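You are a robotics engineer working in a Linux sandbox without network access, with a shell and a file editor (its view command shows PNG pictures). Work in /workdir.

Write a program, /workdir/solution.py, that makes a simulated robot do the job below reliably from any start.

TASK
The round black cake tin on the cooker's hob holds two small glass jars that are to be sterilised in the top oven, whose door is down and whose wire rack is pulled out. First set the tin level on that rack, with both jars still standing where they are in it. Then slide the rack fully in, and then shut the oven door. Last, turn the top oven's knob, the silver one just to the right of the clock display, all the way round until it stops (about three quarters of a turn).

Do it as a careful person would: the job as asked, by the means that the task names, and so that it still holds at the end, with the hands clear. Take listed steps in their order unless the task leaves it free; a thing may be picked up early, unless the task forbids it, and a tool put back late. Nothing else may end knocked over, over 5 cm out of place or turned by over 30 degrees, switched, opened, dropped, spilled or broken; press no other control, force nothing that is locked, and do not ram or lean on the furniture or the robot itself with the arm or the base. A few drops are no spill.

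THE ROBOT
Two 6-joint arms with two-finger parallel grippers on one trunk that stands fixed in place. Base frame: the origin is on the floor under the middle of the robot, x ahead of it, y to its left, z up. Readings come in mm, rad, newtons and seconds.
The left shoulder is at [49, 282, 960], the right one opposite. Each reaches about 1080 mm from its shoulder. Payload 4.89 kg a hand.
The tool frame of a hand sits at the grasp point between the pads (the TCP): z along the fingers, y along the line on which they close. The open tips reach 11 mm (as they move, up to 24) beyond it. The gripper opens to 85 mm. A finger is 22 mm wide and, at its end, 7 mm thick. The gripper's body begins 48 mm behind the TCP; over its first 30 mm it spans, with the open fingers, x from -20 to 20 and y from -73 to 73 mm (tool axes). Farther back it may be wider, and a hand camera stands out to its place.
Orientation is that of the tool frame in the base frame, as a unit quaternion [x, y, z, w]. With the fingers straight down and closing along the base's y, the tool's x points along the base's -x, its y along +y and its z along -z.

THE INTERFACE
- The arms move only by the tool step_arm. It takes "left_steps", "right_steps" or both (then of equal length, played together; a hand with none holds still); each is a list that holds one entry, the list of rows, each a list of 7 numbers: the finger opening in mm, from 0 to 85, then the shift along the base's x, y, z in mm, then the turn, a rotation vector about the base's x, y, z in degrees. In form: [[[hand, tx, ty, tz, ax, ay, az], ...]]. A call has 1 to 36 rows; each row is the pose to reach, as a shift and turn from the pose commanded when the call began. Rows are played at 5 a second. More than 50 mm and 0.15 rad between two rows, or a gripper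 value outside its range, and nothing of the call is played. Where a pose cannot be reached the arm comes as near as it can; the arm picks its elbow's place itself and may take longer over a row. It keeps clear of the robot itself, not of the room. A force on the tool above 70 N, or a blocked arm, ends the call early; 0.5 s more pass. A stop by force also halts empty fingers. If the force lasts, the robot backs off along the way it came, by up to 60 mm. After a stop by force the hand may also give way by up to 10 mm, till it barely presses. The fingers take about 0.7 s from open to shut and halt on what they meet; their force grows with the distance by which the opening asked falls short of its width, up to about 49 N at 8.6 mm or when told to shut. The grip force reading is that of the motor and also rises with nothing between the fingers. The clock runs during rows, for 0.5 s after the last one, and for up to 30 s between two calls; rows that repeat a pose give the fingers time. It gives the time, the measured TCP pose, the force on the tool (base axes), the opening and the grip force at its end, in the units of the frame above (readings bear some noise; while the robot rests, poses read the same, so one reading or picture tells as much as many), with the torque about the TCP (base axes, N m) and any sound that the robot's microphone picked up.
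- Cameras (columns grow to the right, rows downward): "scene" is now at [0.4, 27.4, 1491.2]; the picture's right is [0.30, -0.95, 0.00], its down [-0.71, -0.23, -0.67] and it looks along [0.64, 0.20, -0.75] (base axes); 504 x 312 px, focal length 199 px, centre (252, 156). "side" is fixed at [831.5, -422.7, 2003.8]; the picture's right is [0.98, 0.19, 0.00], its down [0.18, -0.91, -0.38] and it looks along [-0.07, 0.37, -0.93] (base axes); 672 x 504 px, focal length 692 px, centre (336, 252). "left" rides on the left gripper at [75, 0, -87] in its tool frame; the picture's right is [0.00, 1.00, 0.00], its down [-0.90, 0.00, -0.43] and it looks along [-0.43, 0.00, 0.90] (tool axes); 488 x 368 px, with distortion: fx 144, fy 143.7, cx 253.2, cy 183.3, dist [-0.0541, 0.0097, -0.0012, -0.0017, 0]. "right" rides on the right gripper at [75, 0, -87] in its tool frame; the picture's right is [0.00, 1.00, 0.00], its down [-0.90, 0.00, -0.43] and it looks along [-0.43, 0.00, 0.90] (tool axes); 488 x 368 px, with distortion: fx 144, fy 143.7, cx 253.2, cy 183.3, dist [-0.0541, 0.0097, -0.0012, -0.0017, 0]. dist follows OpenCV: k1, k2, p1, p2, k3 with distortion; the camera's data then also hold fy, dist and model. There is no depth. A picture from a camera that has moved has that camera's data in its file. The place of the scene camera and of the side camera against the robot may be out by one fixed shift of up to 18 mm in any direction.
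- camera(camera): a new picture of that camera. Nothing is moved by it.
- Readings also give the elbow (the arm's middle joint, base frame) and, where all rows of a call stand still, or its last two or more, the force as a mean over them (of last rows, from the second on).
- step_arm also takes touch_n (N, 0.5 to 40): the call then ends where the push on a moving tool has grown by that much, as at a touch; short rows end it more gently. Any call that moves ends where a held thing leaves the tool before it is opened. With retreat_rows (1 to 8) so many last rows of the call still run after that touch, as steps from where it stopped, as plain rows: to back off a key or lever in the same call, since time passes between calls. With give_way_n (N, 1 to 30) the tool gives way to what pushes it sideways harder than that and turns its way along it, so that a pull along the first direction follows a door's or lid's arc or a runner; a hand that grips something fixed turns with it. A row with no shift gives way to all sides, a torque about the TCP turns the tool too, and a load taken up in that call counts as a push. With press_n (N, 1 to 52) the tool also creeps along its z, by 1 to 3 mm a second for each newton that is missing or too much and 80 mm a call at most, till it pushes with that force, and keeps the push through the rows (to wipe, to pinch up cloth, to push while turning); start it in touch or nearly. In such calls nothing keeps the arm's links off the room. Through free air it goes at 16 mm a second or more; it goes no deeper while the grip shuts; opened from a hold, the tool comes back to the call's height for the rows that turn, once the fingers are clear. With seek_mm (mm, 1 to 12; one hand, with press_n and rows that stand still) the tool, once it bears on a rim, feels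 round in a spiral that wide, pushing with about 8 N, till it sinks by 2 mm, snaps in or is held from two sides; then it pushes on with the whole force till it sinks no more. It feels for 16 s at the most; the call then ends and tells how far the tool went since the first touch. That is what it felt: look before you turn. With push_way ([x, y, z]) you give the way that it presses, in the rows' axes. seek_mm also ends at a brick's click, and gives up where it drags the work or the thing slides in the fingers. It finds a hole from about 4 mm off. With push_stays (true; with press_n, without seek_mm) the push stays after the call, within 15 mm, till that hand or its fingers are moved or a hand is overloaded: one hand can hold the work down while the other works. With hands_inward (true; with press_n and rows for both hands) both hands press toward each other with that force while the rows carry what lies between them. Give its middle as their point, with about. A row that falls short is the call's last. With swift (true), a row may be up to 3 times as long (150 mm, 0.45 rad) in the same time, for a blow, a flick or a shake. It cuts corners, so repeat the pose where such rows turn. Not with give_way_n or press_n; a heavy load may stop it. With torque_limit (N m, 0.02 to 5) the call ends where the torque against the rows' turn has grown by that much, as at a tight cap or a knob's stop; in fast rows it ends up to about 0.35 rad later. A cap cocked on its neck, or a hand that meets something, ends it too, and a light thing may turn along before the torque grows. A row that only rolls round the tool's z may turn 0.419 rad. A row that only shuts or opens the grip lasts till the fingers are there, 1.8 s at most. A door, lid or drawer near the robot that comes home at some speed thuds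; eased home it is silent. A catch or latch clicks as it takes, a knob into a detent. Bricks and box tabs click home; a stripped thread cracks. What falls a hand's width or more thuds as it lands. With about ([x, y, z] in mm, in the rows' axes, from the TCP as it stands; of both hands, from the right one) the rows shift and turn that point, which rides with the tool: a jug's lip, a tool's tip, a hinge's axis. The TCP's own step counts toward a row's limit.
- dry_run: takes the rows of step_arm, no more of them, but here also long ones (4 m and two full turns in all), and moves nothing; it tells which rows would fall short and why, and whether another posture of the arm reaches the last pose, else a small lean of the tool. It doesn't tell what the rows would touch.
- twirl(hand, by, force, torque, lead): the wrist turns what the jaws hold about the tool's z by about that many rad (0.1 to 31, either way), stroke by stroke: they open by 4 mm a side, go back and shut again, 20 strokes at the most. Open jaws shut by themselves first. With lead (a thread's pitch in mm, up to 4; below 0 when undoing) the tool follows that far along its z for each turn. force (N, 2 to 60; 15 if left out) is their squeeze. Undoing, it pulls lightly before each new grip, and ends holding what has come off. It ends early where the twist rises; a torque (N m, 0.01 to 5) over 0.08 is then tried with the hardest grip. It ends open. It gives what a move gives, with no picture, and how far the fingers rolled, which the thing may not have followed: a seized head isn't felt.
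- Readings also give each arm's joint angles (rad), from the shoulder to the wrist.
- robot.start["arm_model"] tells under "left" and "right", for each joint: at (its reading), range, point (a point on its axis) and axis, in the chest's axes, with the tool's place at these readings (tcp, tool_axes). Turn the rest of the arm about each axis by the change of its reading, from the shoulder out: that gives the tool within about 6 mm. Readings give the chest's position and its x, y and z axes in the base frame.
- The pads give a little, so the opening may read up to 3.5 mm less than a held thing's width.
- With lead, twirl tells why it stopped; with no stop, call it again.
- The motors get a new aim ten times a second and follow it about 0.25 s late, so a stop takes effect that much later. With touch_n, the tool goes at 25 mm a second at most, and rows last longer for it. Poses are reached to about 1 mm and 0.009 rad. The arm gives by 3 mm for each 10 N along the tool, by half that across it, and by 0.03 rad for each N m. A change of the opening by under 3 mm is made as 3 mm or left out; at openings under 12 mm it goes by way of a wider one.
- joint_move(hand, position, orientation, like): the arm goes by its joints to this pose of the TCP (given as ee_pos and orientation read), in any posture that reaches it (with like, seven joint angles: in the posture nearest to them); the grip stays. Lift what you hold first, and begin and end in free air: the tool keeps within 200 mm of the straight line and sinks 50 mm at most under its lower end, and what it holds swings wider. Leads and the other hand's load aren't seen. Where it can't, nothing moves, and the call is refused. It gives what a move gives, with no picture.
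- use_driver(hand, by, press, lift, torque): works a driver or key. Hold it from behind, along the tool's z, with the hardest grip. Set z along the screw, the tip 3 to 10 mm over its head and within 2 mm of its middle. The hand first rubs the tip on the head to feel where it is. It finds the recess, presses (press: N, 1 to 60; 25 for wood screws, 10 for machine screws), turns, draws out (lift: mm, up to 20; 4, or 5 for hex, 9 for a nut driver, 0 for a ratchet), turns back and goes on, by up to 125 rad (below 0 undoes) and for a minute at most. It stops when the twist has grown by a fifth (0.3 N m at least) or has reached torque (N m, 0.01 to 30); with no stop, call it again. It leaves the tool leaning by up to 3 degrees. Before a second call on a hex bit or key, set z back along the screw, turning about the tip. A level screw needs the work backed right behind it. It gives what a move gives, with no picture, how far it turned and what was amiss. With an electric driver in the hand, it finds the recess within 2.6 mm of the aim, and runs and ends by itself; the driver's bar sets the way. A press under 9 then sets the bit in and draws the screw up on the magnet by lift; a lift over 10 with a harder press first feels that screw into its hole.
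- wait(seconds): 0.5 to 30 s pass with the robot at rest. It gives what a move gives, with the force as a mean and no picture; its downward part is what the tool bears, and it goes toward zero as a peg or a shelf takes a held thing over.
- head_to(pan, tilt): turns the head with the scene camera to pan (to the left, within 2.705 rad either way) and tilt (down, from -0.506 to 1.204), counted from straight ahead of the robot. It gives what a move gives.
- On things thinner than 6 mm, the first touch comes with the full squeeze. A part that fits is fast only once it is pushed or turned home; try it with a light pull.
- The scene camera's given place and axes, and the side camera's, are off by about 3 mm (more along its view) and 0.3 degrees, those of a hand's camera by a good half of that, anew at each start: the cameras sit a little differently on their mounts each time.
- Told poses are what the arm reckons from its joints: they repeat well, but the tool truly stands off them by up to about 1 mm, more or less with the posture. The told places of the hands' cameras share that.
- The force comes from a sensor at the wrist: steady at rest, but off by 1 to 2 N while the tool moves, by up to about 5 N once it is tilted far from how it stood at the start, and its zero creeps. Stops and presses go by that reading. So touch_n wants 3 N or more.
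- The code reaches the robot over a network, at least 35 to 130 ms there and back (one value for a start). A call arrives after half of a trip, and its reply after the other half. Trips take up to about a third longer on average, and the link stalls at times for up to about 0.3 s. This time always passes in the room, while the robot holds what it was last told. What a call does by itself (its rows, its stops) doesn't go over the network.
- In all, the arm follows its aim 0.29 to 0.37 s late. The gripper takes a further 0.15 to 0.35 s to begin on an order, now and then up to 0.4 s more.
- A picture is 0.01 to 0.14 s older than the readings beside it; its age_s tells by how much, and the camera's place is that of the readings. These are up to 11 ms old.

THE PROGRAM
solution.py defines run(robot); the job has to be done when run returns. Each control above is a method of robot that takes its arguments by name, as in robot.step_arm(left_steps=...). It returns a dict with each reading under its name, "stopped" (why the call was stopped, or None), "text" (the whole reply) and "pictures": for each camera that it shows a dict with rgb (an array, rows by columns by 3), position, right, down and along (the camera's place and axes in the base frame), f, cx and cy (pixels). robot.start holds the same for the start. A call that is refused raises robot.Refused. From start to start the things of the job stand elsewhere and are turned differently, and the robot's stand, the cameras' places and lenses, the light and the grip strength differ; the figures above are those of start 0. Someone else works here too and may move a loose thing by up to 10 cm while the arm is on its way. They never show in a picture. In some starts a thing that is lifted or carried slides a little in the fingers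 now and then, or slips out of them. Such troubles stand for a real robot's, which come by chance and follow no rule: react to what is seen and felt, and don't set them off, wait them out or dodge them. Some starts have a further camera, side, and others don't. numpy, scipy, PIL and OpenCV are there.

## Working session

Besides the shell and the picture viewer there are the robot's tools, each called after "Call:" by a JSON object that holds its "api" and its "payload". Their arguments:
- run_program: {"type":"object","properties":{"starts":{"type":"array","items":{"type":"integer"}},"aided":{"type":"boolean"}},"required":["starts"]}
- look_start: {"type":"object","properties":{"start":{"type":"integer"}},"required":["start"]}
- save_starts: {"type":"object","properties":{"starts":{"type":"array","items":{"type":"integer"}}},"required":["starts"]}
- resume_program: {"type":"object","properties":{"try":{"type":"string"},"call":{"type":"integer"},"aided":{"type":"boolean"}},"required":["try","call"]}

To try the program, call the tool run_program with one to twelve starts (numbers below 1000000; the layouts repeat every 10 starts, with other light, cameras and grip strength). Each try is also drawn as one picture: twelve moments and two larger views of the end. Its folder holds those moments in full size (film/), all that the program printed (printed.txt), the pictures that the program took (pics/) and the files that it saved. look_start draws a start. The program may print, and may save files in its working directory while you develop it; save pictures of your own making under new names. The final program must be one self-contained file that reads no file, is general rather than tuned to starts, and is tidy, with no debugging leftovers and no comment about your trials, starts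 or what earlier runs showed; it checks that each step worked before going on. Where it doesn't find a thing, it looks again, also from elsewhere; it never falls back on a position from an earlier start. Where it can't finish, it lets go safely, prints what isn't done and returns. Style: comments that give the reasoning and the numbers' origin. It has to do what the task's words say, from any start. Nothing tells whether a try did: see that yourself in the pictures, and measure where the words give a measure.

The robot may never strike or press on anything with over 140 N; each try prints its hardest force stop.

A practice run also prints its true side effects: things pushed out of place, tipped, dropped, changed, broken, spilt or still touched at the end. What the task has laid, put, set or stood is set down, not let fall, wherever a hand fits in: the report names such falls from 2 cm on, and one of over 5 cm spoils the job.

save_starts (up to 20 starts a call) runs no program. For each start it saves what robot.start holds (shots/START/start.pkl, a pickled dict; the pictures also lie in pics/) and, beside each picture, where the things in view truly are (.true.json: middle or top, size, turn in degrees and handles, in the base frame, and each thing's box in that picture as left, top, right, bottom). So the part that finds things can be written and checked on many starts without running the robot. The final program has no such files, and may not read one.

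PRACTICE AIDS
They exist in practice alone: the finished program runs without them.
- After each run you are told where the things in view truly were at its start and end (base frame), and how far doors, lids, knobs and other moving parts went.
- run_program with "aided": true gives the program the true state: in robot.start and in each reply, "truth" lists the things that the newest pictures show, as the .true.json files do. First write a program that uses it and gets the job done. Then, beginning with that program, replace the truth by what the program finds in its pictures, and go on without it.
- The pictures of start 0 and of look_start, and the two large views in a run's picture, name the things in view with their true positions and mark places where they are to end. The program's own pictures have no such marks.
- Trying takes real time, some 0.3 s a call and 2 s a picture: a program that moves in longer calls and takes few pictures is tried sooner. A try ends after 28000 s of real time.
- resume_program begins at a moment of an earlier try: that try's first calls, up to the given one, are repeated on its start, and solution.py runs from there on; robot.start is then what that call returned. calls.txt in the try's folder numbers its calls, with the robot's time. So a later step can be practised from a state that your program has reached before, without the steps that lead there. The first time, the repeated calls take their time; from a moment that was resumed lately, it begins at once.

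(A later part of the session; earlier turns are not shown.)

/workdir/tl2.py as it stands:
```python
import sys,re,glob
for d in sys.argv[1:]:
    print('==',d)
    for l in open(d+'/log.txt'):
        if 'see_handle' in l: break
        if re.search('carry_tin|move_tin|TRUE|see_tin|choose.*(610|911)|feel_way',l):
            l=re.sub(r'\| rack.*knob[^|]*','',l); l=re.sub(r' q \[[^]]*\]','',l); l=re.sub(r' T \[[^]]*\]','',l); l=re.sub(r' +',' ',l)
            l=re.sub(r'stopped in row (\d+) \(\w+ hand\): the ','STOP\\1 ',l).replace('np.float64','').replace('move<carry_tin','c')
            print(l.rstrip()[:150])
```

Call:
{"api": "run_program", "payload": {"starts": [4,5,6,7,8,9], "aided": true}}

```text
start 4: the program ran to its end; ended at 170 s after 57 calls; force stops 0; side effects: none; picture: runs/017_start4/film.png
truly, at the start (base frame, mm): cake tin middle [925.0, 105.0, 948.0], turned -135.0 degrees; top oven rack top [771.0, 148.0, 610.0], turned -45.0 degrees; top oven rack middle [770.0, 148.0, 606.0], slid to 260.0 (shut 0.0, open 260.0); top oven door middle [685.0, 63.0, 553.0], turned to 88.0 degrees (shut 0.0, open 88.0); top oven knob middle [875.0, 5.0, 842.0], turned to -0.0 degrees (shut 0.0, open 280.0); front left ring knob middle [578.0, 302.0, 842.0], turned to -0.0 degrees (shut 0.0, open 200.0); front right ring knob middle [628.0, 253.0, 842.0], turned to -0.0 degrees (shut 0.0, open 200.0); rear left ring knob middle [677.0, 203.0, 842.0], turned to -0.0 degrees (shut 0.0, open 200.0); rear right ring knob middle [727.0, 154.0, 842.0], turned to -0.0 degrees (shut 0.0, open 200.0)
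truly, at the end (base frame, mm): cake tin middle [949.0, 329.0, 647.0], turned -136.0 degrees; top oven rack middle [954.0, 332.0, 606.0], slid to 0.0 (shut 0.0, open 260.0); top oven door middle [767.0, 144.0, 670.0], turned to 0.0 degrees (shut 0.0, open 88.0); top oven knob middle [875.0, 5.0, 842.0], turned to 280.0 degrees (shut 0.0, open 280.0); front left ring knob middle [578.0, 302.0, 842.0], turned to -0.0 degrees (shut 0.0, open 200.0); socket tower middle [488.0, 813.0, 1031.0], turned -75.0 degrees; front right ring knob middle [628.0, 253.0, 842.0], turned to -0.0 degrees (shut 0.0, open 200.0); telephone box middle [686.0, 799.0, 1052.0], turned -115.0 degrees; end unit drawer middle [545.0, 673.0, 772.0], slid to 0.0 (shut 0.0, open 450.0); socket tower cord middle [740.0, 746.0, 925.0]; rear left ring knob middle [677.0, 203.0, 842.0], turned to -0.0 degrees (shut 0.0, open 200.0)
truly, parts that move: top oven rack slides from 0 (shut) to 260 (open) mm: 260 at the start, -0 to 260 on the way, 0 at the end; top oven door turns from 0 (shut) to 88 (open) degrees: 88 at the start, -0 to 88 on the way, 0 at the end; top oven knob turns from 0 (shut) to 280 (open) degrees: -0 at the start, -0 to 280 on the way, 280 at the end; front left ring knob turns from 0 (shut) to 200 (open) degrees: -0 at the start, -0 to -0 on the way, -0 at the end; front right ring knob turns from 0 (shut) to 200 (open) degrees: -0 at the start, -0 to -0 on the way, -0 at the end; rear left ring knob turns from 0 (shut) to 200 (open) degrees: -0 at the start, -0 to -0 on the way, -0 at the end; rear right ring knob turns from 0 (shut) to 200 (open) degrees: -0 at the start, -0 to -0 on the way, -0 at the end; end unit drawer slides from 0 (shut) to 450 (open) mm: 0 at the start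, 0 to 0 on the way, 0 at the end
The tin is in the oven, the door is shut and the knob is at its stop.

start 5: the program ran to its end; ended at 230 s after 85 calls; force stops 0; side effects: none; picture: runs/017_start5/film.png
truly, at the start (base frame, mm): cake tin middle [998.0, 120.0, 948.0], turned -135.0 degrees; top oven rack top [771.0, 148.0, 610.0], turned -45.0 degrees; top oven rack middle [770.0, 148.0, 606.0], slid to 260.0 (shut 0.0, open 260.0); top oven door middle [685.0, 63.0, 553.0], turned to 88.0 degrees (shut 0.0, open 88.0); top oven knob middle [875.0, 5.0, 842.0], turned to -0.0 degrees (shut 0.0, open 280.0); front left ring knob middle [578.0, 302.0, 842.0], turned to -0.0 degrees (shut 0.0, open 200.0); front right ring knob middle [628.0, 253.0, 842.0], turned to -0.0 degrees (shut 0.0, open 200.0); rear left ring knob middle [677.0, 203.0, 842.0], turned to -0.0 degrees (shut 0.0, open 200.0); rear right ring knob middle [727.0, 154.0, 842.0], turned to -0.0 degrees (shut 0.0, open 200.0); yoghurt jar middle [975.0, 142.0, 949.0], turned -135.0 degrees
truly, at the end (base frame, mm): cake tin middle [944.0, 334.0, 647.0], turned -124.0 degrees; top oven rack middle [954.0, 332.0, 606.0], slid to -0.0 (shut 0.0, open 260.0); top oven door middle [767.0, 144.0, 670.0], turned to 0.0 degrees (shut 0.0, open 88.0); top oven knob middle [875.0, 5.0, 842.0], turned to 280.0 degrees (shut 0.0, open 280.0); front left ring knob middle [578.0, 302.0, 842.0], turned to -0.0 degrees (shut 0.0, open 200.0); socket tower middle [488.0, 813.0, 1031.0], turned -75.0 degrees; front right ring knob middle [628.0, 253.0, 842.0], turned to -0.0 degrees (shut 0.0, open 200.0); telephone box middle [686.0, 799.0, 1052.0], turned -115.0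 degrees; end unit drawer middle [545.0, 673.0, 772.0], slid to 0.0 (shut 0.0, open 450.0); socket tower cord middle [740.0, 746.0, 925.0]; rear left ring knob middle [677.0, 203.0, 842.0], turned to -0.0 degrees (shut 0.0, open 200.0)
truly, parts that move: top oven rack slides from 0 (shut) to 260 (open) mm: 260 at the start, -0 to 260 on the way, -0 at the end; top oven door turns from 0 (shut) to 88 (open) degrees: 88 at the start, -0 to 88 on the way, 0 at the end; top oven knob turns from 0 (shut) to 280 (open) degrees: -0 at the start, -0 to 280 on the way, 280 at the end; front left ring knob turns from 0 (shut) to 200 (open) degrees: -0 at the start, -0 to -0 on the way, -0 at the end; front right ring knob turns from 0 (shut) to 200 (open) degrees: -0 at the start, -0 to -0 on the way, -0 at the end; rear left ring knob turns from 0 (shut) to 200 (open) degrees: -0 at the start, -0 to -0 on the way, -0 at the end; rear right ring knob turns from 0 (shut) to 200 (open) degrees: -0 at the start, -0 to -0 on the way, -0 at the end; end unit drawer slides from 0 (shut) to 450 (open) mm: 0 at the start, 0 to 0 on the way, 0 at the end
The tin is in the oven, the door is shut and the knob is at its stop.

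start 6: the program ran to its end; ended at 180 s after 60 calls; force stops 0; side effects: none; picture: runs/017_start6/film.png
truly, at the start (base frame, mm): cake tin middle [958.0, 159.0, 948.0], turned -135.0 degrees; top oven rack top [806.0, 113.0, 610.0], turned -45.0 degrees; top oven rack middle [805.0, 112.0, 606.0], slid to 260.0 (shut 0.0, open 260.0); top oven door middle [720.0, 27.0, 553.0], turned to 88.0 degrees (shut 0.0, open 88.0); top oven knob middle [911.0, -30.0, 842.0], turned to 0.0 degrees (shut 0.0, open 280.0); front left ring knob middle [614.0, 267.0, 842.0], turned to -0.0 degrees (shut 0.0, open 200.0); front right ring knob middle [663.0, 218.0, 842.0], turned to -0.0 degrees (shut 0.0, open 200.0); rear left ring knob middle [713.0, 168.0, 842.0], turned to -0.0 degrees (shut 0.0, open 200.0); rear right ring knob middle [762.0, 119.0, 842.0], turned to -0.0 degrees (shut 0.0, open 200.0)
truly, at the end (base frame, mm): cake tin middle [948.0, 254.0, 647.0], turned -116.0 degrees; top oven rack top [990.0, 297.0, 610.0], turned -45.0 degrees; top oven rack middle [989.0, 296.0, 606.0], slid to -0.0 (shut 0.0, open 260.0); top oven door middle [802.0, 109.0, 670.0], turned to 0.0 degrees (shut 0.0, open 88.0); top oven knob middle [911.0, -30.0, 842.0], turned to 280.0 degrees (shut 0.0, open 280.0); socket tower middle [523.0, 778.0, 1031.0], turned -75.0 degrees; front left ring knob middle [614.0, 267.0, 842.0], turned to -0.0 degrees (shut 0.0, open 200.0); telephone box middle [721.0, 764.0, 1052.0], turned -115.0 degrees; end unit drawer middle [581.0, 637.0, 772.0], slid to 0.0 (shut 0.0, open 450.0); front right ring knob middle [663.0, 218.0, 842.0], turned to -0.0 degrees (shut 0.0, open 200.0); socket tower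 cord middle [776.0, 711.0, 925.0]
truly, parts that move: top oven rack slides from 0 (shut) to 260 (open) mm: 260 at the start, -0 to 260 on the way, -0 at the end; top oven door turns from 0 (shut) to 88 (open) degrees: 88 at the start, -0 to 88 on the way, 0 at the end; top oven knob turns from 0 (shut) to 280 (open) degrees: 0 at the start, 0 to 280 on the way, 280 at the end; front left ring knob turns from 0 (shut) to 200 (open) degrees: -0 at the start, -0 to -0 on the way, -0 at the end; front right ring knob turns from 0 (shut) to 200 (open) degrees: -0 at the start, -0 to -0 on the way, -0 at the end; rear left ring knob turns from 0 (shut) to 200 (open) degrees: -0 at the start, -0 to -0 on the way, -0 at the end; rear right ring knob turns from 0 (shut) to 200 (open) degrees: -0 at the start, -0 to -0 on the way, -0 at the end; end unit drawer slides from 0 (shut) to 450 (open) mm: 0 at the start, 0 to 0 on the way, 0 at the end
The tin is in the oven, the door is shut and the knob is at its stop.

start 7: the program ran to its end; ended at 187 s after 61 calls; force stops 0; side effects: none; picture: runs/017_start7/film.png
truly, at the start (base frame, mm): cake tin middle [961.0, 227.0, 948.0], turned -135.0 degrees; top oven rack top [806.0, 184.0, 610.0], turned -45.0 degrees; top oven rack middle [805.0, 183.0, 606.0], slid to 260.0 (shut 0.0, open 260.0); top oven door middle [720.0, 98.0, 553.0], turned to 88.0 degrees (shut 0.0, open 88.0); top oven knob middle [911.0, 41.0, 842.0], turned to -0.0 degrees (shut 0.0, open 280.0); front left ring knob middle [614.0, 338.0, 842.0], turned to -0.0 degrees (shut 0.0, open 200.0); front right ring knob middle [663.0, 288.0, 842.0], turned to -0.0 degrees (shut 0.0, open 200.0); rear left ring knob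 middle [713.0, 239.0, 842.0], turned to -0.0 degrees (shut 0.0, open 200.0); rear right ring knob middle [762.0, 189.0, 842.0], turned to -0.0 degrees (shut 0.0, open 200.0); yoghurt jar middle [938.0, 250.0, 949.0], turned -135.0 degrees; yoghurt jar middle [984.0, 205.0, 949.0], turned -135.0 degrees
truly, at the end (base frame, mm): cake tin middle [948.0, 324.0, 647.0], turned -133.0 degrees; top oven rack top [990.0, 368.0, 610.0], turned -45.0 degrees; top oven rack middle [989.0, 367.0, 606.0], slid to 0.0 (shut 0.0, open 260.0); top oven door middle [802.0, 180.0, 670.0], turned to 0.0 degrees (shut 0.0, open 88.0); top oven knob middle [911.0, 41.0, 842.0], turned to 280.0 degrees (shut 0.0, open 280.0); front left ring knob middle [614.0, 338.0, 842.0], turned to -0.0 degrees (shut 0.0, open 200.0); front right ring knob middle [663.0, 288.0, 842.0], turned to -0.0 degrees (shut 0.0, open 200.0); socket tower middle [523.0, 849.0, 1031.0], turned -75.0 degrees; rear left ring knob middle [713.0, 239.0, 842.0], turned to -0.0 degrees (shut 0.0, open 200.0); larder lower door middle [232.0, -841.0, 1161.0], turned to 0.0 degrees (shut 0.0, open 100.0)
truly, parts that move: top oven rack slides from 0 (shut) to 260 (open) mm: 260 at the start, -0 to 260 on the way, 0 at the end; top oven door turns from 0 (shut) to 88 (open) degrees: 88 at the start, 0 to 88 on the way, 0 at the end; top oven knob turns from 0 (shut) to 280 (open) degrees: -0 at the start, -0 to 280 on the way, 280 at the end; front left ring knob turns from 0 (shut) to 200 (open) degrees: -0 at the start, -0 to -0 on the way, -0 at the end; front right ring knob turns from 0 (shut) to 200 (open) degrees: -0 at the start, -0 to -0 on the way, -0 at the end; rear left ring knob turns from 0 (shut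) to 200 (open) degrees: -0 at the start, -0 to -0 on the way, -0 at the end; rear right ring knob turns from 0 (shut) to 200 (open) degrees: -0 at the start, -0 to -0 on the way, -0 at the end; main oven knob turns from 0 (shut) to 280 (open) degrees: 0 at the start, 0 to 0 on the way, 0 at the end
The tin is in the oven, the door is shut and the knob is at its stop.

start 8: the program ran to its end; ended at 219 s after 73 calls; force stops 0; side effects: none; picture: runs/017_start8/film.png
truly, at the start (base frame, mm): cake tin middle [1063.0, 101.0, 948.0], turned -135.0 degrees; top oven rack top [841.0, 78.0, 610.0], turned -45.0 degrees; top oven rack middle [841.0, 77.0, 606.0], slid to 260.0 (shut 0.0, open 260.0); top oven door middle [756.0, -8.0, 553.0], turned to 88.0 degrees (shut 0.0, open 88.0); top oven knob middle [946.0, -65.0, 842.0], turned to -0.0 degrees (shut 0.0, open 280.0); front left ring knob middle [649.0, 232.0, 842.0], turned to -0.0 degrees (shut 0.0, open 200.0); front right ring knob middle [698.0, 182.0, 842.0], turned to -0.0 degrees (shut 0.0, open 200.0); rear left ring knob middle [748.0, 133.0, 842.0], turned to -0.0 degrees (shut 0.0, open 200.0); rear right ring knob middle [797.0, 83.0, 842.0], turned to -0.0 degrees (shut 0.0, open 200.0)
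truly, at the end (base frame, mm): cake tin middle [1019.0, 257.0, 647.0], turned -135.0 degrees; top oven rack middle [1025.0, 261.0, 606.0], slid to 0.0 (shut 0.0, open 260.0); top oven door middle [837.0, 74.0, 670.0], turned to 0.0 degrees (shut 0.0, open 88.0); top oven knob middle [946.0, -65.0, 842.0], turned to 280.0 degrees (shut 0.0, open 280.0); socket tower middle [558.0, 743.0, 1031.0], turned -75.0 degrees; telephone box middle [756.0, 728.0, 1052.0], turned -115.0 degrees; charging lead middle [399.0, 731.0, 834.0]; end unit drawer middle [616.0, 602.0, 772.0], slid to 0.0 (shut 0.0, open 450.0); front left ring knob middle [649.0, 232.0, 842.0], turned to -0.0 degrees (shut 0.0, open 200.0)
truly, parts that move: top oven rack slides from 0 (shut) to 260 (open) mm: 260 at the start, -0 to 260 on the way, 0 at the end; top oven door turns from 0 (shut) to 88 (open) degrees: 88 at the start, 0 to 88 on the way, 0 at the end; top oven knob turns from 0 (shut) to 280 (open) degrees: -0 at the start, -0 to 280 on the way, 280 at the end; front left ring knob turns from 0 (shut) to 200 (open) degrees: -0 at the start, -0 to -0 on the way, -0 at the end; front right ring knob turns from 0 (shut) to 200 (open) degrees: -0 at the start, -0 to -0 on the way, -0 at the end; rear left ring knob turns from 0 (shut) to 200 (open) degrees: -0 at the start, -0 to -0 on the way, -0 at the end; rear right ring knob turns from 0 (shut) to 200 (open) degrees: -0 at the start, -0 to -0 on the way, -0 at the end; end unit drawer slides from 0 (shut) to 450 (open) mm: 0 at the start, 0 to 0 on the way, 0 at the end
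The tin is in the oven, the door is shut and the knob is at its stop.

start 9: the program ran to its end; ended at 179 s after 59 calls; force stops 0; side effects: none; picture: runs/017_start9/film.png
truly, at the start (base frame, mm): cake tin middle [965.0, 216.0, 948.0], turned -135.0 degrees; top oven rack top [735.0, 184.0, 610.0], turned -45.0 degrees; top oven rack middle [735.0, 183.0, 606.0], slid to 260.0 (shut 0.0, open 260.0); top oven door middle [650.0, 98.0, 553.0], turned to 88.0 degrees (shut 0.0, open 88.0); top oven knob middle [840.0, 41.0, 842.0], turned to -0.0 degrees (shut 0.0, open 280.0); front left ring knob middle [543.0, 338.0, 842.0], turned to -0.0 degrees (shut 0.0, open 200.0); front right ring knob middle [592.0, 288.0, 842.0], turned to -0.0 degrees (shut 0.0, open 200.0); rear left ring knob middle [642.0, 239.0, 842.0], turned to -0.0 degrees (shut 0.0, open 200.0); rear right ring knob middle [691.0, 189.0, 842.0], turned to -0.0 degrees (shut 0.0, open 200.0)
truly, at the end (base frame, mm): cake tin middle [877.0, 327.0, 647.0], turned -137.0 degrees; top oven rack top [919.0, 368.0, 610.0], turned -45.0 degrees; top oven rack middle [919.0, 367.0, 606.0], slid to -0.0 (shut 0.0, open 260.0); top oven door middle [731.0, 180.0, 670.0], turned to 0.0 degrees (shut 0.0, open 88.0); top oven knob middle [840.0, 41.0, 842.0], turned to 280.0 degrees (shut 0.0, open 280.0); front left ring knob middle [543.0, 338.0, 842.0], turned to -0.0 degrees (shut 0.0, open 200.0); front right ring knob middle [592.0, 288.0, 842.0], turned to -0.0 degrees (shut 0.0, open 200.0); socket tower middle [453.0, 849.0, 1031.0], turned -75.0 degrees; rear left ring knob middle [642.0, 239.0, 842.0], turned to -0.0 degrees (shut 0.0, open 200.0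); telephone box middle [651.0, 834.0, 1052.0], turned -115.0 degrees; end unit drawer middle [510.0, 708.0, 772.0], slid to 0.0 (shut 0.0, open 450.0); socket tower cord middle [705.0, 781.0, 925.0]
truly, parts that move: top oven rack slides from 0 (shut) to 260 (open) mm: 260 at the start, -0 to 260 on the way, -0 at the end; top oven door turns from 0 (shut) to 88 (open) degrees: 88 at the start, -0 to 88 on the way, 0 at the end; top oven knob turns from 0 (shut) to 280 (open) degrees: -0 at the start, -0 to 280 on the way, 280 at the end; front left ring knob turns from 0 (shut) to 200 (open) degrees: -0 at the start, -0 to -0 on the way, -0 at the end; front right ring knob turns from 0 (shut) to 200 (open) degrees: -0 at the start, -0 to -0 on the way, -0 at the end; rear left ring knob turns from 0 (shut) to 200 (open) degrees: -0 at the start, -0 to -0 on the way, -0 at the end; rear right ring knob turns from 0 (shut) to 200 (open) degrees: -0 at the start, -0 to -0 on the way, -0 at the end; end unit drawer slides from 0 (shut) to 450 (open) mm: 0 at the start, 0 to 0 on the way, 0 at the end
The tin is in the oven, the door is shut and the knob is at its stop.
```

```bash
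cd /workdir && for r in runs/014_* runs/016_* runs/017_*; do echo == $r; grep -B1 -A4 see_handle $r/log.txt | sed -e 's/ q \[[^]]*\]//' -e 's/ T \[[^]]*\]//' -e 's/TRUE.*\(rack [^|]*\)|.*/\1/' -e 's/  */ /g'| grep -v '^--' | grep -v 'feel_way_to r [234] \|feel_way_to l [234] ' | cut -c1-130; done; cat data.py | head -50
```

```text
== runs/014_start0
 rack [4, -3, 606] now=260.0 
 see_handle -229.0 cpu 0.0
move<feel_way_to r 12 t 79.5 p [-237.1, -0.5, 616.3] F [0.6, 0.3, 1.1] o 20.4 
set_grip<push_rack r 2 t 81.3 p [-238.3, -0.5, 614.5] F [-2.9, -1.5, 0.5] o 5.6 
push_rack r 36 t 89.2 p [5.0, -2.1, 614.4] F [-3.4, -6.4, -0.7] o 5.6 
== runs/014_start1
 rack [1, 0, 606] now=260.0 
 see_handle -236.5 cpu 0.0
move<feel_way_to r 11 t 72.7 p [-238.9, 45.0, 618.9] F [-0.4, 0.2, 0.5] o 20.0 
set_grip<push_rack r 2 t 74.2 p [-237.4, 44.9, 619.3] F [3.6, 0.9, 0.1] o 5.5 
push_rack r 36 t 82.2 p [-1.1, 44.0, 616.0] F [-6.1, -0.9, 1.2] o 5.5 
== runs/014_start2
 rack [4, -1, 606] now=260.0 
 see_handle -229.5 cpu 0.0
move<feel_way_to r 12 t 108.2 p [-237.0, 0.2, 616.0] F [0.3, -0.9, 2.4] o 20.5 
set_grip<push_rack r 2 t 109.7 p [-238.4, 0.2, 614.3] F [-3.5, -1.1, 2.6] o 5.6 
push_rack r 36 t 117.6 p [3.3, -1.6, 614.6] F [-8.5, -4.2, -0.2] o 5.6 
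== runs/014_start3
== runs/016_start0
 rack [4, -3, 606] now=260.0 
 see_handle -228.5 cpu 0.0
move<feel_way_to r 11 t 94.8 p [-237.1, -0.2, 617.1] F [0.5, -0.1, 0.0] o 20.4 ['stopped in row 11 (right hand): the force on the 
move<back_off r 7 t 96.9 p [-269.1, -0.3, 655.8] F [2.1, -0.2, 0.0] o 20.4 
 route right [11, 57, 119, 211, 68, 62] 2 len 0.1 gap [(12, 12)] cpu 0.0
 rack [4, -3, 606] now=260.0 
 see_handle -228.0 cpu 0.0
move<feel_way_to r 12 t 102.7 p [-237.0, -0.1, 617.2] F [0.8, 0.2, 0.7] o 20.4 ['stopped in row 12 (right hand): the force on the 
move<back_off r 7 t 104.8 p [-268.9, -0.2, 656.1] F [1.6, 0.1, 0.3] o 20.4 
 route right [10, 55, 122, 211, 68, 61] 2 len 0.2 gap [(12, 12)] cpu 0.0
 rack [4, -4, 606] now=259.9 
 see_handle -228.0 cpu 0.0
move<feel_way_to r 12 t 110.9 p [-236.9, -0.3, 616.7] F [-0.6, -0.8, 1.9] o 20.4 
set_grip<push_rack r 2 t 112.7 p [-236.9, 0.2, 614.1] F [-2.2, -1.0, 1.2] o 5.6 
push_rack r 36 t 120.7 p [5.7, -1.9, 614.0] F [-4.1, -5.1, -5.0] o 5.6 
== runs/016_start12
 rack [2, -1, 606] now=260.0 
 see_handle -233.0 cpu 0.0
move<feel_way_to r 12 t 163.9 p [-240.6, 0.0, 616.5] F [-0.3, -1.4, 1.1] o 20.0 
set_grip<push_rack r 2 t 165.4 p [-241.1, -0.2, 615.8] F [-3.0, -1.8, 1.0] o 5.7 
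push_rack r 36 t 173.3 p [2.8, -0.9, 616.0] F [-5.6, -3.9, 0.8] o 5.7 
== runs/016_start2
 rack [4, -1, 606] now=260.0 
 see_handle -229.0 cpu 0.0
move<feel_way_to r 12 t 149.9 p [-237.0, 0.8, 615.7] F [0.3, -0.8, 2.6] o 19.5 
set_grip<push_rack r 2 t 151.4 p [-238.5, 0.7, 614.2] F [-3.0, -1.4, 2.6] o 5.6 
push_rack r 36 t 159.3 p [3.7, -1.2, 614.5] F [-8.5, -4.3, -0.5] o 5.6 
== runs/016_start3
 rack [-3, -3, 606] now=260.0 
 see_handle -243.0 cpu 0.0
move<feel_way_to r 11 t 129.1 p [-251.5, -45.6, 615.9] F [0.9, -0.2, 0.5] o 20.0 
set_grip<push_rack r 2 t 130.7 p [-248.4, -45.4, 618.7] F [13.2, -0.5, 11.9] o 5.7 
push_rack r 36 t 138.6 p [-6.7, -46.9, 616.3] F [-2.5, -3.4, 11.4] o 5.7 
== runs/017_start4
 rack [3, -1, 606] now=259.8 
 see_handle -230.0 cpu 0.0
move<feel_way_to r 11 t 83.5 p [-238.3, -0.2, 616.6] F [-0.4, -0.5, 0.6] o 19.6 
set_grip<push_rack r 2 t 85.2 p [-239.4, -0.4, 615.5] F [-3.2, -0.9, 0.6] o 5.6 
push_rack r 36 t 93.0 p [4.5, -2.1, 615.2] F [-4.2, -7.0, 0.1] o 5.6 
== runs/017_start5
 rack [0, -1, 606] now=259.5 
 see_handle -235.0 cpu 0.0
move<feel_way_to r 12 t 144.8 p [-243.4, -0.1, 616.0] F [-0.1, 0.4, 0.0] o 20.0 
set_grip<push_rack r 2 t 146.3 p [-243.3, -0.1, 616.1] F [0.6, 0.1, 0.7] o 5.5 
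push_rack r 36 t 154.3 p [-0.4, -2.2, 616.2] F [-4.2, -5.6, 0.6] o 5.5 
== runs/017_start6
 rack [6, 0, 606] now=260.0 
 see_handle -230.0 cpu 0.0
move<feel_way_to r 12 t 94.1 p [-237.4, 0.0, 616.3] F [1.8, 0.2, -1.8] o 20.0 
set_grip<push_rack r 2 t 95.7 p [-237.8, 0.2, 615.9] F [-0.7, 2.0, -1.5] o 5.6 
push_rack r 36 t 103.6 p [4.5, 0.1, 616.2] F [-6.2, 1.6, -0.6] o 5.6 
== runs/017_start7
 rack [5, 0, 606] now=260.0 
 see_handle -233.5 cpu 0.0
move<feel_way_to r 11 t 97.9 p [-241.2, -0.5, 616.3] F [0.1, -0.2, 1.4] o 20.1 
set_grip<push_rack r 2 t 99.8 p [-240.6, -0.5, 617.1] F [2.8, 0.4, 3.1] o 5.7 
push_rack r 36 t 107.7 p [3.3, -1.7, 616.8] F [-3.9, -4.4, 3.5] o 5.7 
== runs/017_start8
 rack [5, -1, 606] now=260.0 
 see_handle -231.0 cpu 0.0
move<feel_way_to r 11 t 130.3 p [-239.2, -0.3, 616.1] F [-3.0, 1.5, -1.1] o 19.5 
set_grip<push_rack r 2 t 131.8 p [-239.3, -0.4, 616.1] F [-3.6, 1.9, -0.7] o 5.6 
push_rack r 36 t 139.8 p [2.9, -2.9, 616.2] F [-12.8, -4.5, -1.1] o 5.6 
== runs/017_start9
 rack [5, -3, 606] now=260.0 
 see_handle -229.5 cpu 0.0
move<feel_way_to r 12 t 92.0 p [-236.6, 0.5, 616.2] F [-1.1, -0.1, -2.4] o 19.6 
set_grip<push_rack r 2 t 93.5 p [-237.5, 0.6, 615.4] F [-3.2, -0.2, -2.4] o 5.6 
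push_rack r 36 t 101.3 p [5.0, -1.5, 615.2] F [-9.6, -3.9, -2.8] o 5.6 
import pickle,glob,numpy as np,cv2,os
def shots(pattern='runs/01[0-9]_start*',tags=None):
    for d in sorted(glob.glob(pattern)):
        f=d+'/shots.pkl'
        if not os.path.exists(f): continue
        for s in pickle.load(open(f,'rb')):
            if tags is None or s['tag'] in tags:
                s['run']=d[5:]; yield s
def sheet(ims,cols,out,scale=1):
    ims=[cv2.resize(i,None,fx=scale,fy=scale,interpolation=cv2.INTER_AREA if scale<1 else cv2.INTER_CUBIC) for i in ims]
    h=max(i.shape[0] for i in ims); w=max(i.shape[1] for i in ims)
    S=np.zeros((h*((len(ims)+cols-1)//cols),w*cols,3),np.uint8)
    for k,i in enumerate(ims):
        if i.ndim==2: i=np.dstack([i]*3)
        S[k//cols*h:k//cols*h+i.shape[0],k%cols*w:k%cols*w+i.shape[1]]=i
    cv2.imwrite(out,S[:,:,::-1])
```

```bash
cd /workdir && python tl2.py runs/017_start4 runs/017_start5 runs/017_start6 runs/017_start7 runs/017_start8 runs/017_start9 | grep -v 'feel_way_to . 2 ' | cut -c1-125
```

```text
== runs/017_start4
 TRUE tin [95, -135, 948] tilt=0 | jar [94, -103, 949] tilt=0 | jar [95, -168, 949] tilt=0
 TRUE tin [81, -141, 948] tilt=0 | jar [81, -110, 949] tilt=0 | jar [81, -174, 949] tilt=0
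 see_tin [ 80.9 -139. 911. ] cpu 0.6
 choose ('right', False, ((195, 1, (30, 27, 2)), (0, 0, 610, 0)), 33.6) 1242 cpu 0.2
 TRUE tin [81, -141, 948] tilt=0 | jar [81, -110, 949] tilt=0 | jar [81, -174, 949] tilt=0
 see_tin [ 79.6 -144.4 911. ] cpu 0.2
move<feel_way_to r 19 t 23.8 p [-16.1, -170.6, 958.9] F [1.0, -2.6, -0.2] o 25.6
set_grip<move_tin r 2 t 25.4 p [-15.4, -170.4, 959.2] F [0.8, -2.1, -0.4] o 6.8
c r 2 t 27.5 p [-17.4, -170.7, 973.3] F [1.6, -2.6, -7.3] o 7.2
c r 3 t 28.9 p [-16.0, -169.8, 988.8] F [1.4, -2.6, -6.6] o 7.2
c r 16 t 38.2 p [-171.2, -26.2, 990.0] F [0.8, -3.0, -6.0] o 7.2
c r 7 t 40.2 p [-260.5, -25.6, 989.0] F [1.6, -2.6, -6.5] o 7.2
c r 17 t 44.3 p [-261.7, -25.9, 747.5] F [1.4, -3.0, -5.6] o 7.2
c r 5 t 47.5 p [-261.1, -25.4, 687.9] F [1.5, -2.8, -6.1] o 7.2
c r 12 t 54.9 p [-96.3, -25.6, 688.6] F [0.4, -2.7, -6.5] o 7.2
c r 17 t 58.5 p [-95.7, -25.5, 657.8] F [0.7, -2.7, -5.0] o 7.2 ['STOP15 force on the tool changed by as mu']
c r 2 t 59.5 p [-95.6, -25.9, 657.8] F [0.3, -5.9, 2.0] o 7.2
c r 2 t 60.5 p [-95.6, -26.2, 657.8] F [-0.5, -5.9, 10.2] o 7.2
set_grip<move_tin r 2 t 63.7 p [-97.5, -24.9, 657.1] F [1.3, -2.7, -0.7] o 25.6
 TRUE tin [-3, 1, 647] tilt=0 | jar [-4, 32, 648] tilt=0 | jar [-4, -32, 648] tilt=0
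 see_tin [ -2.8 -1.7 610. ] cpu 0.2
 TRUE tin [-3, 1, 647] tilt=0 | jar [-4, -32, 648] tilt=0 | jar [-4, 32, 648] tilt=0
== runs/017_start5
 TRUE tin [134, -181, 948] tilt=0 | jar [134, -149, 949] tilt=0 | jar [134, -213, 949] tilt=0
 TRUE tin [140, -183, 948] tilt=0 | jar [140, -151, 949] tilt=0 | jar [139, -215, 949] tilt=0
 see_tin [ 148.2 -183.9 911. ] cpu 0.5
 choose ('left', False, ((150, 1, (20, 29, 2)), (100, (-83.86690986229388), 911, 0)), 50.2) 124 cpu 0.0
 TRUE tin [140, -183, 948] tilt=0 | jar [140, -151, 949] tilt=0 | jar [139, -215, 949] tilt=0
 see_tin [ 140.3 -182.3 911. ] cpu 0.2
move<feel_way_to l 18 t 30.7 p [54.1, -132.1, 957.6] F [0.3, -0.5, -0.2] o 26.4
set_grip<move_tin l 2 t 32.5 p [54.1, -132.3, 957.9] F [0.9, -0.5, -0.6] o 4.9
c l 8 t 34.8 p [13.9, -33.7, 957.7] F [1.0, -2.3, 0.9] o 4.9
c l 5 t 35.7 p [13.6, -33.5, 957.7] F [-0.4, 0.6, 3.0] o 4.9 ['STOP2 force on the tool changed by as much']
set_grip<move_tin l 2 t 37.5 p [14.5, -33.8, 957.5] F [-0.0, -0.4, -0.6] o 26.1
 TRUE tin [99, -82, 948] tilt=0 | jar [98, -51, 949] tilt=0 | jar [99, -114, 949] tilt=0
 see_tin [ 99.9 -80.5 911. ] cpu 0.2
 choose ('right', False, ((195, 1, (30, 27, 2)), (0, 0, 610, 0)), 33.6) 1404 cpu 0.2
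 TRUE tin [99, -82, 948] tilt=0 | jar [98, -51, 949] tilt=0 | jar [99, -114, 949] tilt=0
 see_tin [ 96.2 -79.9 911. ] cpu 0.2
move<feel_way_to r 19 t 61.6 p [0.3, -105.5, 958.8] F [0.2, 0.9, -0.4] o 26.1
set_grip<move_tin r 2 t 63.3 p [0.7, -106.1, 959.5] F [-1.9, 0.7, 0.8] o 6.4
c r 2 t 64.5 p [-0.4, -105.5, 973.0] F [-0.9, 1.1, -3.0] o 5.5
c r 3 t 65.7 p [-0.7, -105.7, 976.2] F [-0.8, 1.3, -3.8] o 6.1 ['STOP2 force on the tool changed by as muc']
c r 11 t 68.0 p [0.9, -105.3, 964.6] F [-0.1, 1.1, -1.4] o 6.1 ['STOP8 force on the tool changed by as muc']
c r 2 t 69.2 p [1.2, -105.6, 964.6] F [-1.2, 1.4, 4.4] o 6.1
set_grip<move_tin r 2 t 71.1 p [1.1, -105.6, 964.6] F [0.6, 1.1, 0.0] o 26.1
 TRUE tin [95, -77, 948] tilt=0 | jar [95, -48, 949] tilt=0 | jar [96, -111, 949] tilt=0
 see_tin [ 92.2 -76. 911. ] cpu 0.2
 choose ('right', False, ((195, 1, (30, 27, 2)), (0, 0, 610, 0)), 33.6) 1431 cpu 0.2
 TRUE tin [95, -77, 948] tilt=0 | jar [95, -48, 949] tilt=0 | jar [96, -111, 949] tilt=0
 see_tin [ 92.7 -76. 911. ] cpu 0.2
move<feel_way_to r 18 t 81.4 p [-3.7, -101.4, 959.7] F [0.0, 1.6, -0.5] o 26.1
set_grip<move_tin r 2 t 83.2 p [-3.2, -102.2, 959.5] F [0.0, 0.3, 0.6] o 6.4
c r 2 t 84.3 p [-3.9, -101.6, 970.9] F [0.4, 1.0, -6.6] o 6.1
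c r 3 t 86.8 p [-3.0, -101.4, 991.4] F [-0.3, 1.4, -6.8] o 6.1
c r 14 t 95.2 p [-171.0, -25.7, 989.6] F [0.6, 0.8, -6.4] o 6.1
c r 7 t 97.3 p [-260.7, -26.1, 988.8] F [0.6, 1.0, -6.6] o 6.1
c r 17 t 101.5 p [-261.2, -25.6, 748.1] F [-0.4, 1.0, -5.8] o 6.1
c r 6 t 104.8 p [-261.4, -25.8, 687.9] F [0.4, 1.2, -5.7] o 6.1
c r 13 t 112.4 p [-96.6, -25.3, 688.3] F [-0.3, 1.0, -6.4] o 6.1
c r 17 t 115.8 p [-95.7, -26.0, 661.3] F [0.6, 0.8, -4.9] o 6.1 ['STOP14 force on the tool changed by as mu']
c r 2 t 116.9 p [-96.0, -26.2, 659.9] F [-0.5, 0.1, -1.2] o 6.1
c r 2 t 118.0 p [-95.8, -25.7, 658.4] F [1.1, 2.2, 0.7] o 6.1
c r 2 t 119.2 p [-95.8, -25.0, 658.5] F [0.2, 1.7, 2.4] o 6.1
c r 2 t 120.3 p [-95.3, -25.3, 658.0] F [-4.4, 1.1, 14.8] o 6.1
set_grip<move_tin r 2 t 123.0 p [-96.6, -25.6, 658.3] F [0.3, 1.4, -0.2] o 26.1
 TRUE tin [-4, 8, 647] tilt=0 | jar [-7, 35, 648] tilt=0 | jar [1, -30, 648] tilt=0
 see_tin [ -3.8 8.2 610. ] cpu 0.2
 TRUE tin [-4, 8, 647] tilt=0 | jar [-7, 35, 648] tilt=0 | jar [1, -30, 648] tilt=0
== runs/017_start6
 TRUE tin [135, -74, 948] tilt=0 | jar [136, -42, 949] tilt=0 | jar [135, -106, 949] tilt=0
 TRUE tin [146, -76, 948] tilt=0 | jar [147, -44, 949] tilt=0 | jar [146, -108, 949] tilt=0
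 see_tin [147.1 -75.6 911. ] cpu 0.5
 choose ('left', False, ((120, -1, (30, 27, 2)), (-50, 0, 610, 20)), 29.2) 999 cpu 2.0
 TRUE tin [146, -76, 948] tilt=0 | jar [147, -44, 949] tilt=0 | jar [146, -108, 949] tilt=0
 see_tin [147.8 -75.6 911. ] cpu 0.2
move<feel_way_to l 19 t 33.2 p [98.0, 11.0, 958.5] F [0.6, -0.3, 0.7] o 26.4
set_grip<move_tin l 2 t 35.0 p [98.4, 10.7, 958.6] F [1.1, 1.1, 1.6] o 8.0
c l 2 t 36.1 p [97.2, 11.0, 973.8] F [-0.4, 0.4, -5.0] o 7.6
c l 3 t 37.7 p [98.0, 11.2, 988.8] F [0.6, -0.5, -5.5] o 7.6
c l 18 t 48.9 p [-150.8, 63.4, 989.1] F [1.3, -0.1, -5.3] o 7.6
c l 7 t 51.1 p [-241.4, 63.5, 989.4] F [1.1, -0.4, -5.4] o 7.6
c l 17 t 55.4 p [-241.5, 64.5, 747.9] F [0.6, -0.4, -5.1] o 7.6
c l 5 t 58.7 p [-241.3, 63.4, 687.3] F [0.3, -0.1, -5.3] o 7.6
c l 9 t 64.2 p [-125.9, 64.1, 689.0] F [-0.0, -0.1, -5.3] o 7.6
c l 18 t 67.8 p [-125.8, 64.1, 661.0] F [0.3, -0.3, -4.0] o 7.6 ['STOP15 force on the tool changed by as muc']
c l 2 t 68.9 p [-125.9, 63.4, 659.5] F [0.1, 1.6, -0.6] o 7.6
c l 2 t 70.1 p [-126.0, 63.3, 657.6] F [0.3, 0.1, 1.3] o 7.6
c l 2 t 71.2 p [-126.1, 63.1, 657.5] F [-0.5, 3.6, 7.4] o 7.6
set_grip<move_tin l 2 t 73.8 p [-126.4, 64.0, 657.4] F [0.1, -0.1, 0.4] o 26.0
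 TRUE tin [-54, -1, 647] tilt=0 | jar [-64, 29, 648] tilt=0 | jar [-43, -32, 648] tilt=0
 see_tin [-51.4 -1.6 610. ] cpu 0.2
 TRUE tin [-54, -1, 647] tilt=0 | jar [-64, 29, 648] tilt=0 | jar [-43, -32, 648] tilt=0
== runs/017_start7
 TRUE tin [127, -81, 948] tilt=0 | jar [127, -49, 949] tilt=0 | jar [128, -113, 949] tilt=0
 TRUE tin [146, -80, 948] tilt=0 | jar [146, -47, 949] tilt=0 | jar [146, -112, 949] tilt=0
 see_tin [141.8 -81.2 911. ] cpu 0.5
 choose ('left', False, ((240, 1, (30, 27, 2)), (-50, 0, 610, 0)), 27.0) 1053 cpu 1.7
 TRUE tin [146, -80, 948] tilt=0 | jar [146, -112, 949] tilt=0 | jar [146, -47, 949] tilt=0
 see_tin [145.1 -79.8 911. ] cpu 0.2
move<feel_way_to l 18 t 35.6 p [95.3, -165.5, 959.5] F [-1.3, 0.4, 0.9] o 26.2
set_grip<move_tin l 2 t 37.3 p [94.8, -166.2, 959.7] F [-0.8, 0.0, 1.4] o 7.6
c l 2 t 38.5 p [96.0, -166.1, 972.7] F [-1.0, -0.6, -5.5] o 7.6
c l 3 t 40.1 p [95.7, -166.0, 990.0] F [-0.2, -0.2, -5.7] o 7.6
c l 17 t 50.5 p [-125.3, -86.0, 989.3] F [-1.5, -0.2, -4.8] o 7.6
c l 7 t 52.6 p [-214.2, -86.4, 988.9] F [-0.3, 0.6, -5.2] o 7.6
c l 17 t 56.6 p [-215.6, -86.2, 747.8] F [-0.8, 0.1, -4.5] o 7.6
c l 5 t 59.9 p [-214.8, -86.2, 687.8] F [-1.7, 0.2, -4.3] o 7.6
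c l 9 t 65.4 p [-99.3, -85.5, 687.8] F [-1.2, 0.2, -5.5] o 7.6
c l 17 t 68.9 p [-99.2, -86.1, 658.8] F [-0.4, 0.4, -3.4] o 7.6 ['STOP15 force on the tool changed by as muc']
c l 2 t 70.0 p [-99.5, -86.2, 658.6] F [0.6, 0.8, 0.8] o 7.6
c l 2 t 71.1 p [-99.6, -86.7, 658.8] F [0.2, -2.9, 8.5] o 7.6
set_grip<move_tin l 2 t 73.5 p [-100.5, -86.8, 658.5] F [-0.8, 0.6, 0.0] o 25.8
 TRUE tin [-54, -2, 647] tilt=0 | jar [-53, -33, 648] tilt=0 | jar [-54, 30, 648] tilt=0
 see_tin [-52.5 -0.9 610. ] cpu 0.2
 TRUE tin [-54, -2, 647] tilt=0 | jar [-54, 30, 648] tilt=0 | jar [-53, -33, 648] tilt=0
== runs/017_start8
 TRUE tin [178, -131, 948] tilt=0 | jar [178, -99, 949] tilt=0 | jar [178, -162, 949] tilt=0
 TRUE tin [177, -143, 948] tilt=0 | jar [177, -111, 949] tilt=0 | jar [177, -174, 949] tilt=0
 see_tin [ 177.7 -136.4 911. ] cpu 0.5
 choose ('left', False, ((60, -1, (40, 22, 4)), (100, (-36.353487681008176), 911, 0)), 31.3) 54 cpu 0.1
 TRUE tin [177, -143, 948] tilt=0 | jar [177, -111, 949] tilt=0 | jar [177, -174, 949] tilt=0
 see_tin [ 176.7 -143.4 911. ] cpu 0.2
move<feel_way_to l 19 t 35.2 p [226.4, -57.1, 963.9] F [-1.3, 0.0, 1.6] o 25.9
set_grip<move_tin l 2 t 36.9 p [226.5, -56.7, 964.3] F [-2.0, 1.6, 2.1] o 8.0
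c l 10 t 39.6 p [149.4, 50.2, 964.3] F [1.1, -1.7, 5.1] o 8.0
c l 6 t 40.9 p [149.3, 50.3, 964.3] F [0.4, -1.7, 3.5] o 8.0 ['STOP4 force on the tool changed by as much']
c l 2 t 42.0 p [149.9, 50.3, 964.4] F [-2.9, 3.8, 10.6] o 8.0
set_grip<move_tin l 2 t 44.4 p [149.8, 50.5, 964.5] F [-1.3, -0.3, 0.9] o 26.4
 TRUE tin [99, -32, 948] tilt=0 | jar [101, 1, 949] tilt=0 | jar [101, -64, 949] tilt=0
 see_tin [ 98.9 -32.7 911. ] cpu 0.2
 choose ('right', False, ((195, 1, (30, 27, 2)), (0, 0, 610, 0)), 33.6) 1215 cpu 0.2
 TRUE tin [99, -32, 948] tilt=0 | jar [101, 1, 949] tilt=0 | jar [101, -64, 949] tilt=0
 see_tin [ 98.6 -30.9 911. ] cpu 0.2
move<feel_way_to r 19 t 74.0 p [2.5, -56.4, 958.7] F [-2.8, 1.0, 0.0] o 25.6
set_grip<move_tin r 2 t 75.6 p [2.6, -56.2, 959.0] F [-1.0, 0.3, -0.9] o 6.7
c r 2 t 77.0 p [1.9, -57.6, 972.7] F [-2.6, 0.7, -6.8] o 6.7
c r 3 t 78.7 p [2.0, -56.3, 989.8] F [-2.5, 0.9, -6.9] o 6.7
c r 13 t 86.9 p [-170.0, -25.8, 988.7] F [-2.2, 0.7, -6.8] o 6.7
c r 7 t 89.0 p [-261.7, -25.7, 989.2] F [-2.5, 0.7, -6.5] o 6.7
c r 17 t 93.2 p [-260.7, -26.1, 748.3] F [-2.6, 0.8, -6.2] o 6.7
c r 6 t 96.5 p [-261.4, -25.3, 687.9] F [-2.5, 0.6, -6.4] o 6.7
c r 13 t 104.0 p [-96.3, -26.0, 687.7] F [-2.7, 0.2, -6.3] o 6.7
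c r 17 t 107.7 p [-96.3, -26.4, 658.2] F [-2.3, 0.4, -6.0] o 6.7 ['STOP15 force on the tool changed by as mu']
c r 2 t 108.8 p [-95.7, -25.6, 658.2] F [-4.1, -0.8, 3.6] o 6.7
set_grip<move_tin r 2 t 110.4 p [-95.8, -25.8, 655.8] F [-2.6, 0.5, -0.5] o 26.4
 TRUE tin [-2, -1, 647] tilt=0 | jar [0, 32, 648] tilt=0 | jar [1, -33, 648] tilt=0
 see_tin [ 0.4 0.1 610. ] cpu 0.2
 TRUE tin [-2, -1, 647] tilt=0 | jar [0, 32, 648] tilt=0 | jar [1, -33, 648] tilt=0
== runs/017_start9
 TRUE tin [179, -148, 948] tilt=0 | jar [179, -117, 949] tilt=0
 TRUE tin [190, -144, 948] tilt=0 | jar [190, -113, 949] tilt=0 | jar [189, -176, 949] tilt=0
 see_tin [ 186.8 -134.4 911. ] cpu 0.5
 choose ('left', False, ((120, -1, (30, 27, 2)), (-50, 0, 610, 0)), 27.0) 1053 cpu 1.7
 TRUE tin [190, -144, 948] tilt=0 | jar [190, -113, 949] tilt=0 | jar [189, -176, 949] tilt=0
 see_tin [ 189.3 -144. 911. ] cpu 0.2
move<feel_way_to l 18 t 31.6 p [139.9, -58.0, 958.9] F [0.4, 0.1, 0.3] o 26.0
set_grip<move_tin l 2 t 33.1 p [140.0, -58.2, 959.1] F [1.3, -0.5, 0.4] o 8.0
c l 2 t 34.2 p [139.1, -57.0, 973.4] F [0.5, -0.8, -5.4] o 7.6
c l 3 t 35.7 p [139.7, -58.0, 989.1] F [0.6, 0.6, -5.1] o 7.6
c l 22 t 48.6 p [-124.5, 86.2, 989.3] F [0.8, -0.8, -5.6] o 7.6
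c l 7 t 50.6 p [-214.8, 85.8, 988.7] F [0.8, 0.5, -5.4] o 7.6
c l 17 t 54.7 p [-215.0, 86.0, 748.7] F [0.6, -0.0, -5.1] o 7.6
c l 6 t 58.0 p [-214.4, 86.6, 687.6] F [0.6, 0.3, -5.1] o 7.6
c l 9 t 63.4 p [-100.4, 86.1, 688.0] F [0.1, -0.3, -5.5] o 7.6
c l 18 t 66.9 p [-100.1, 86.0, 659.2] F [0.1, 0.1, -4.4] o 7.6 ['STOP15 force on the tool changed by as muc']
c l 2 t 68.0 p [-100.1, 86.0, 658.3] F [0.1, 0.5, -0.2] o 7.6
c l 2 t 69.0 p [-100.1, 85.8, 658.3] F [-0.1, 2.7, 7.2] o 7.6
set_grip<move_tin l 2 t 70.9 p [-99.9, 86.0, 658.4] F [0.8, -0.3, 0.3] o 26.0
 TRUE tin [-53, -1, 647] tilt=0 | jar [-52, 31, 648] tilt=0 | jar [-54, -33, 648] tilt=0
 see_tin [-53.4 -0.3 610. ] cpu 0.2
 TRUE tin [-53, -1, 647] tilt=0 | jar [-54, -33, 648] tilt=0 | jar [-52, 31, 648] tilt=0
```

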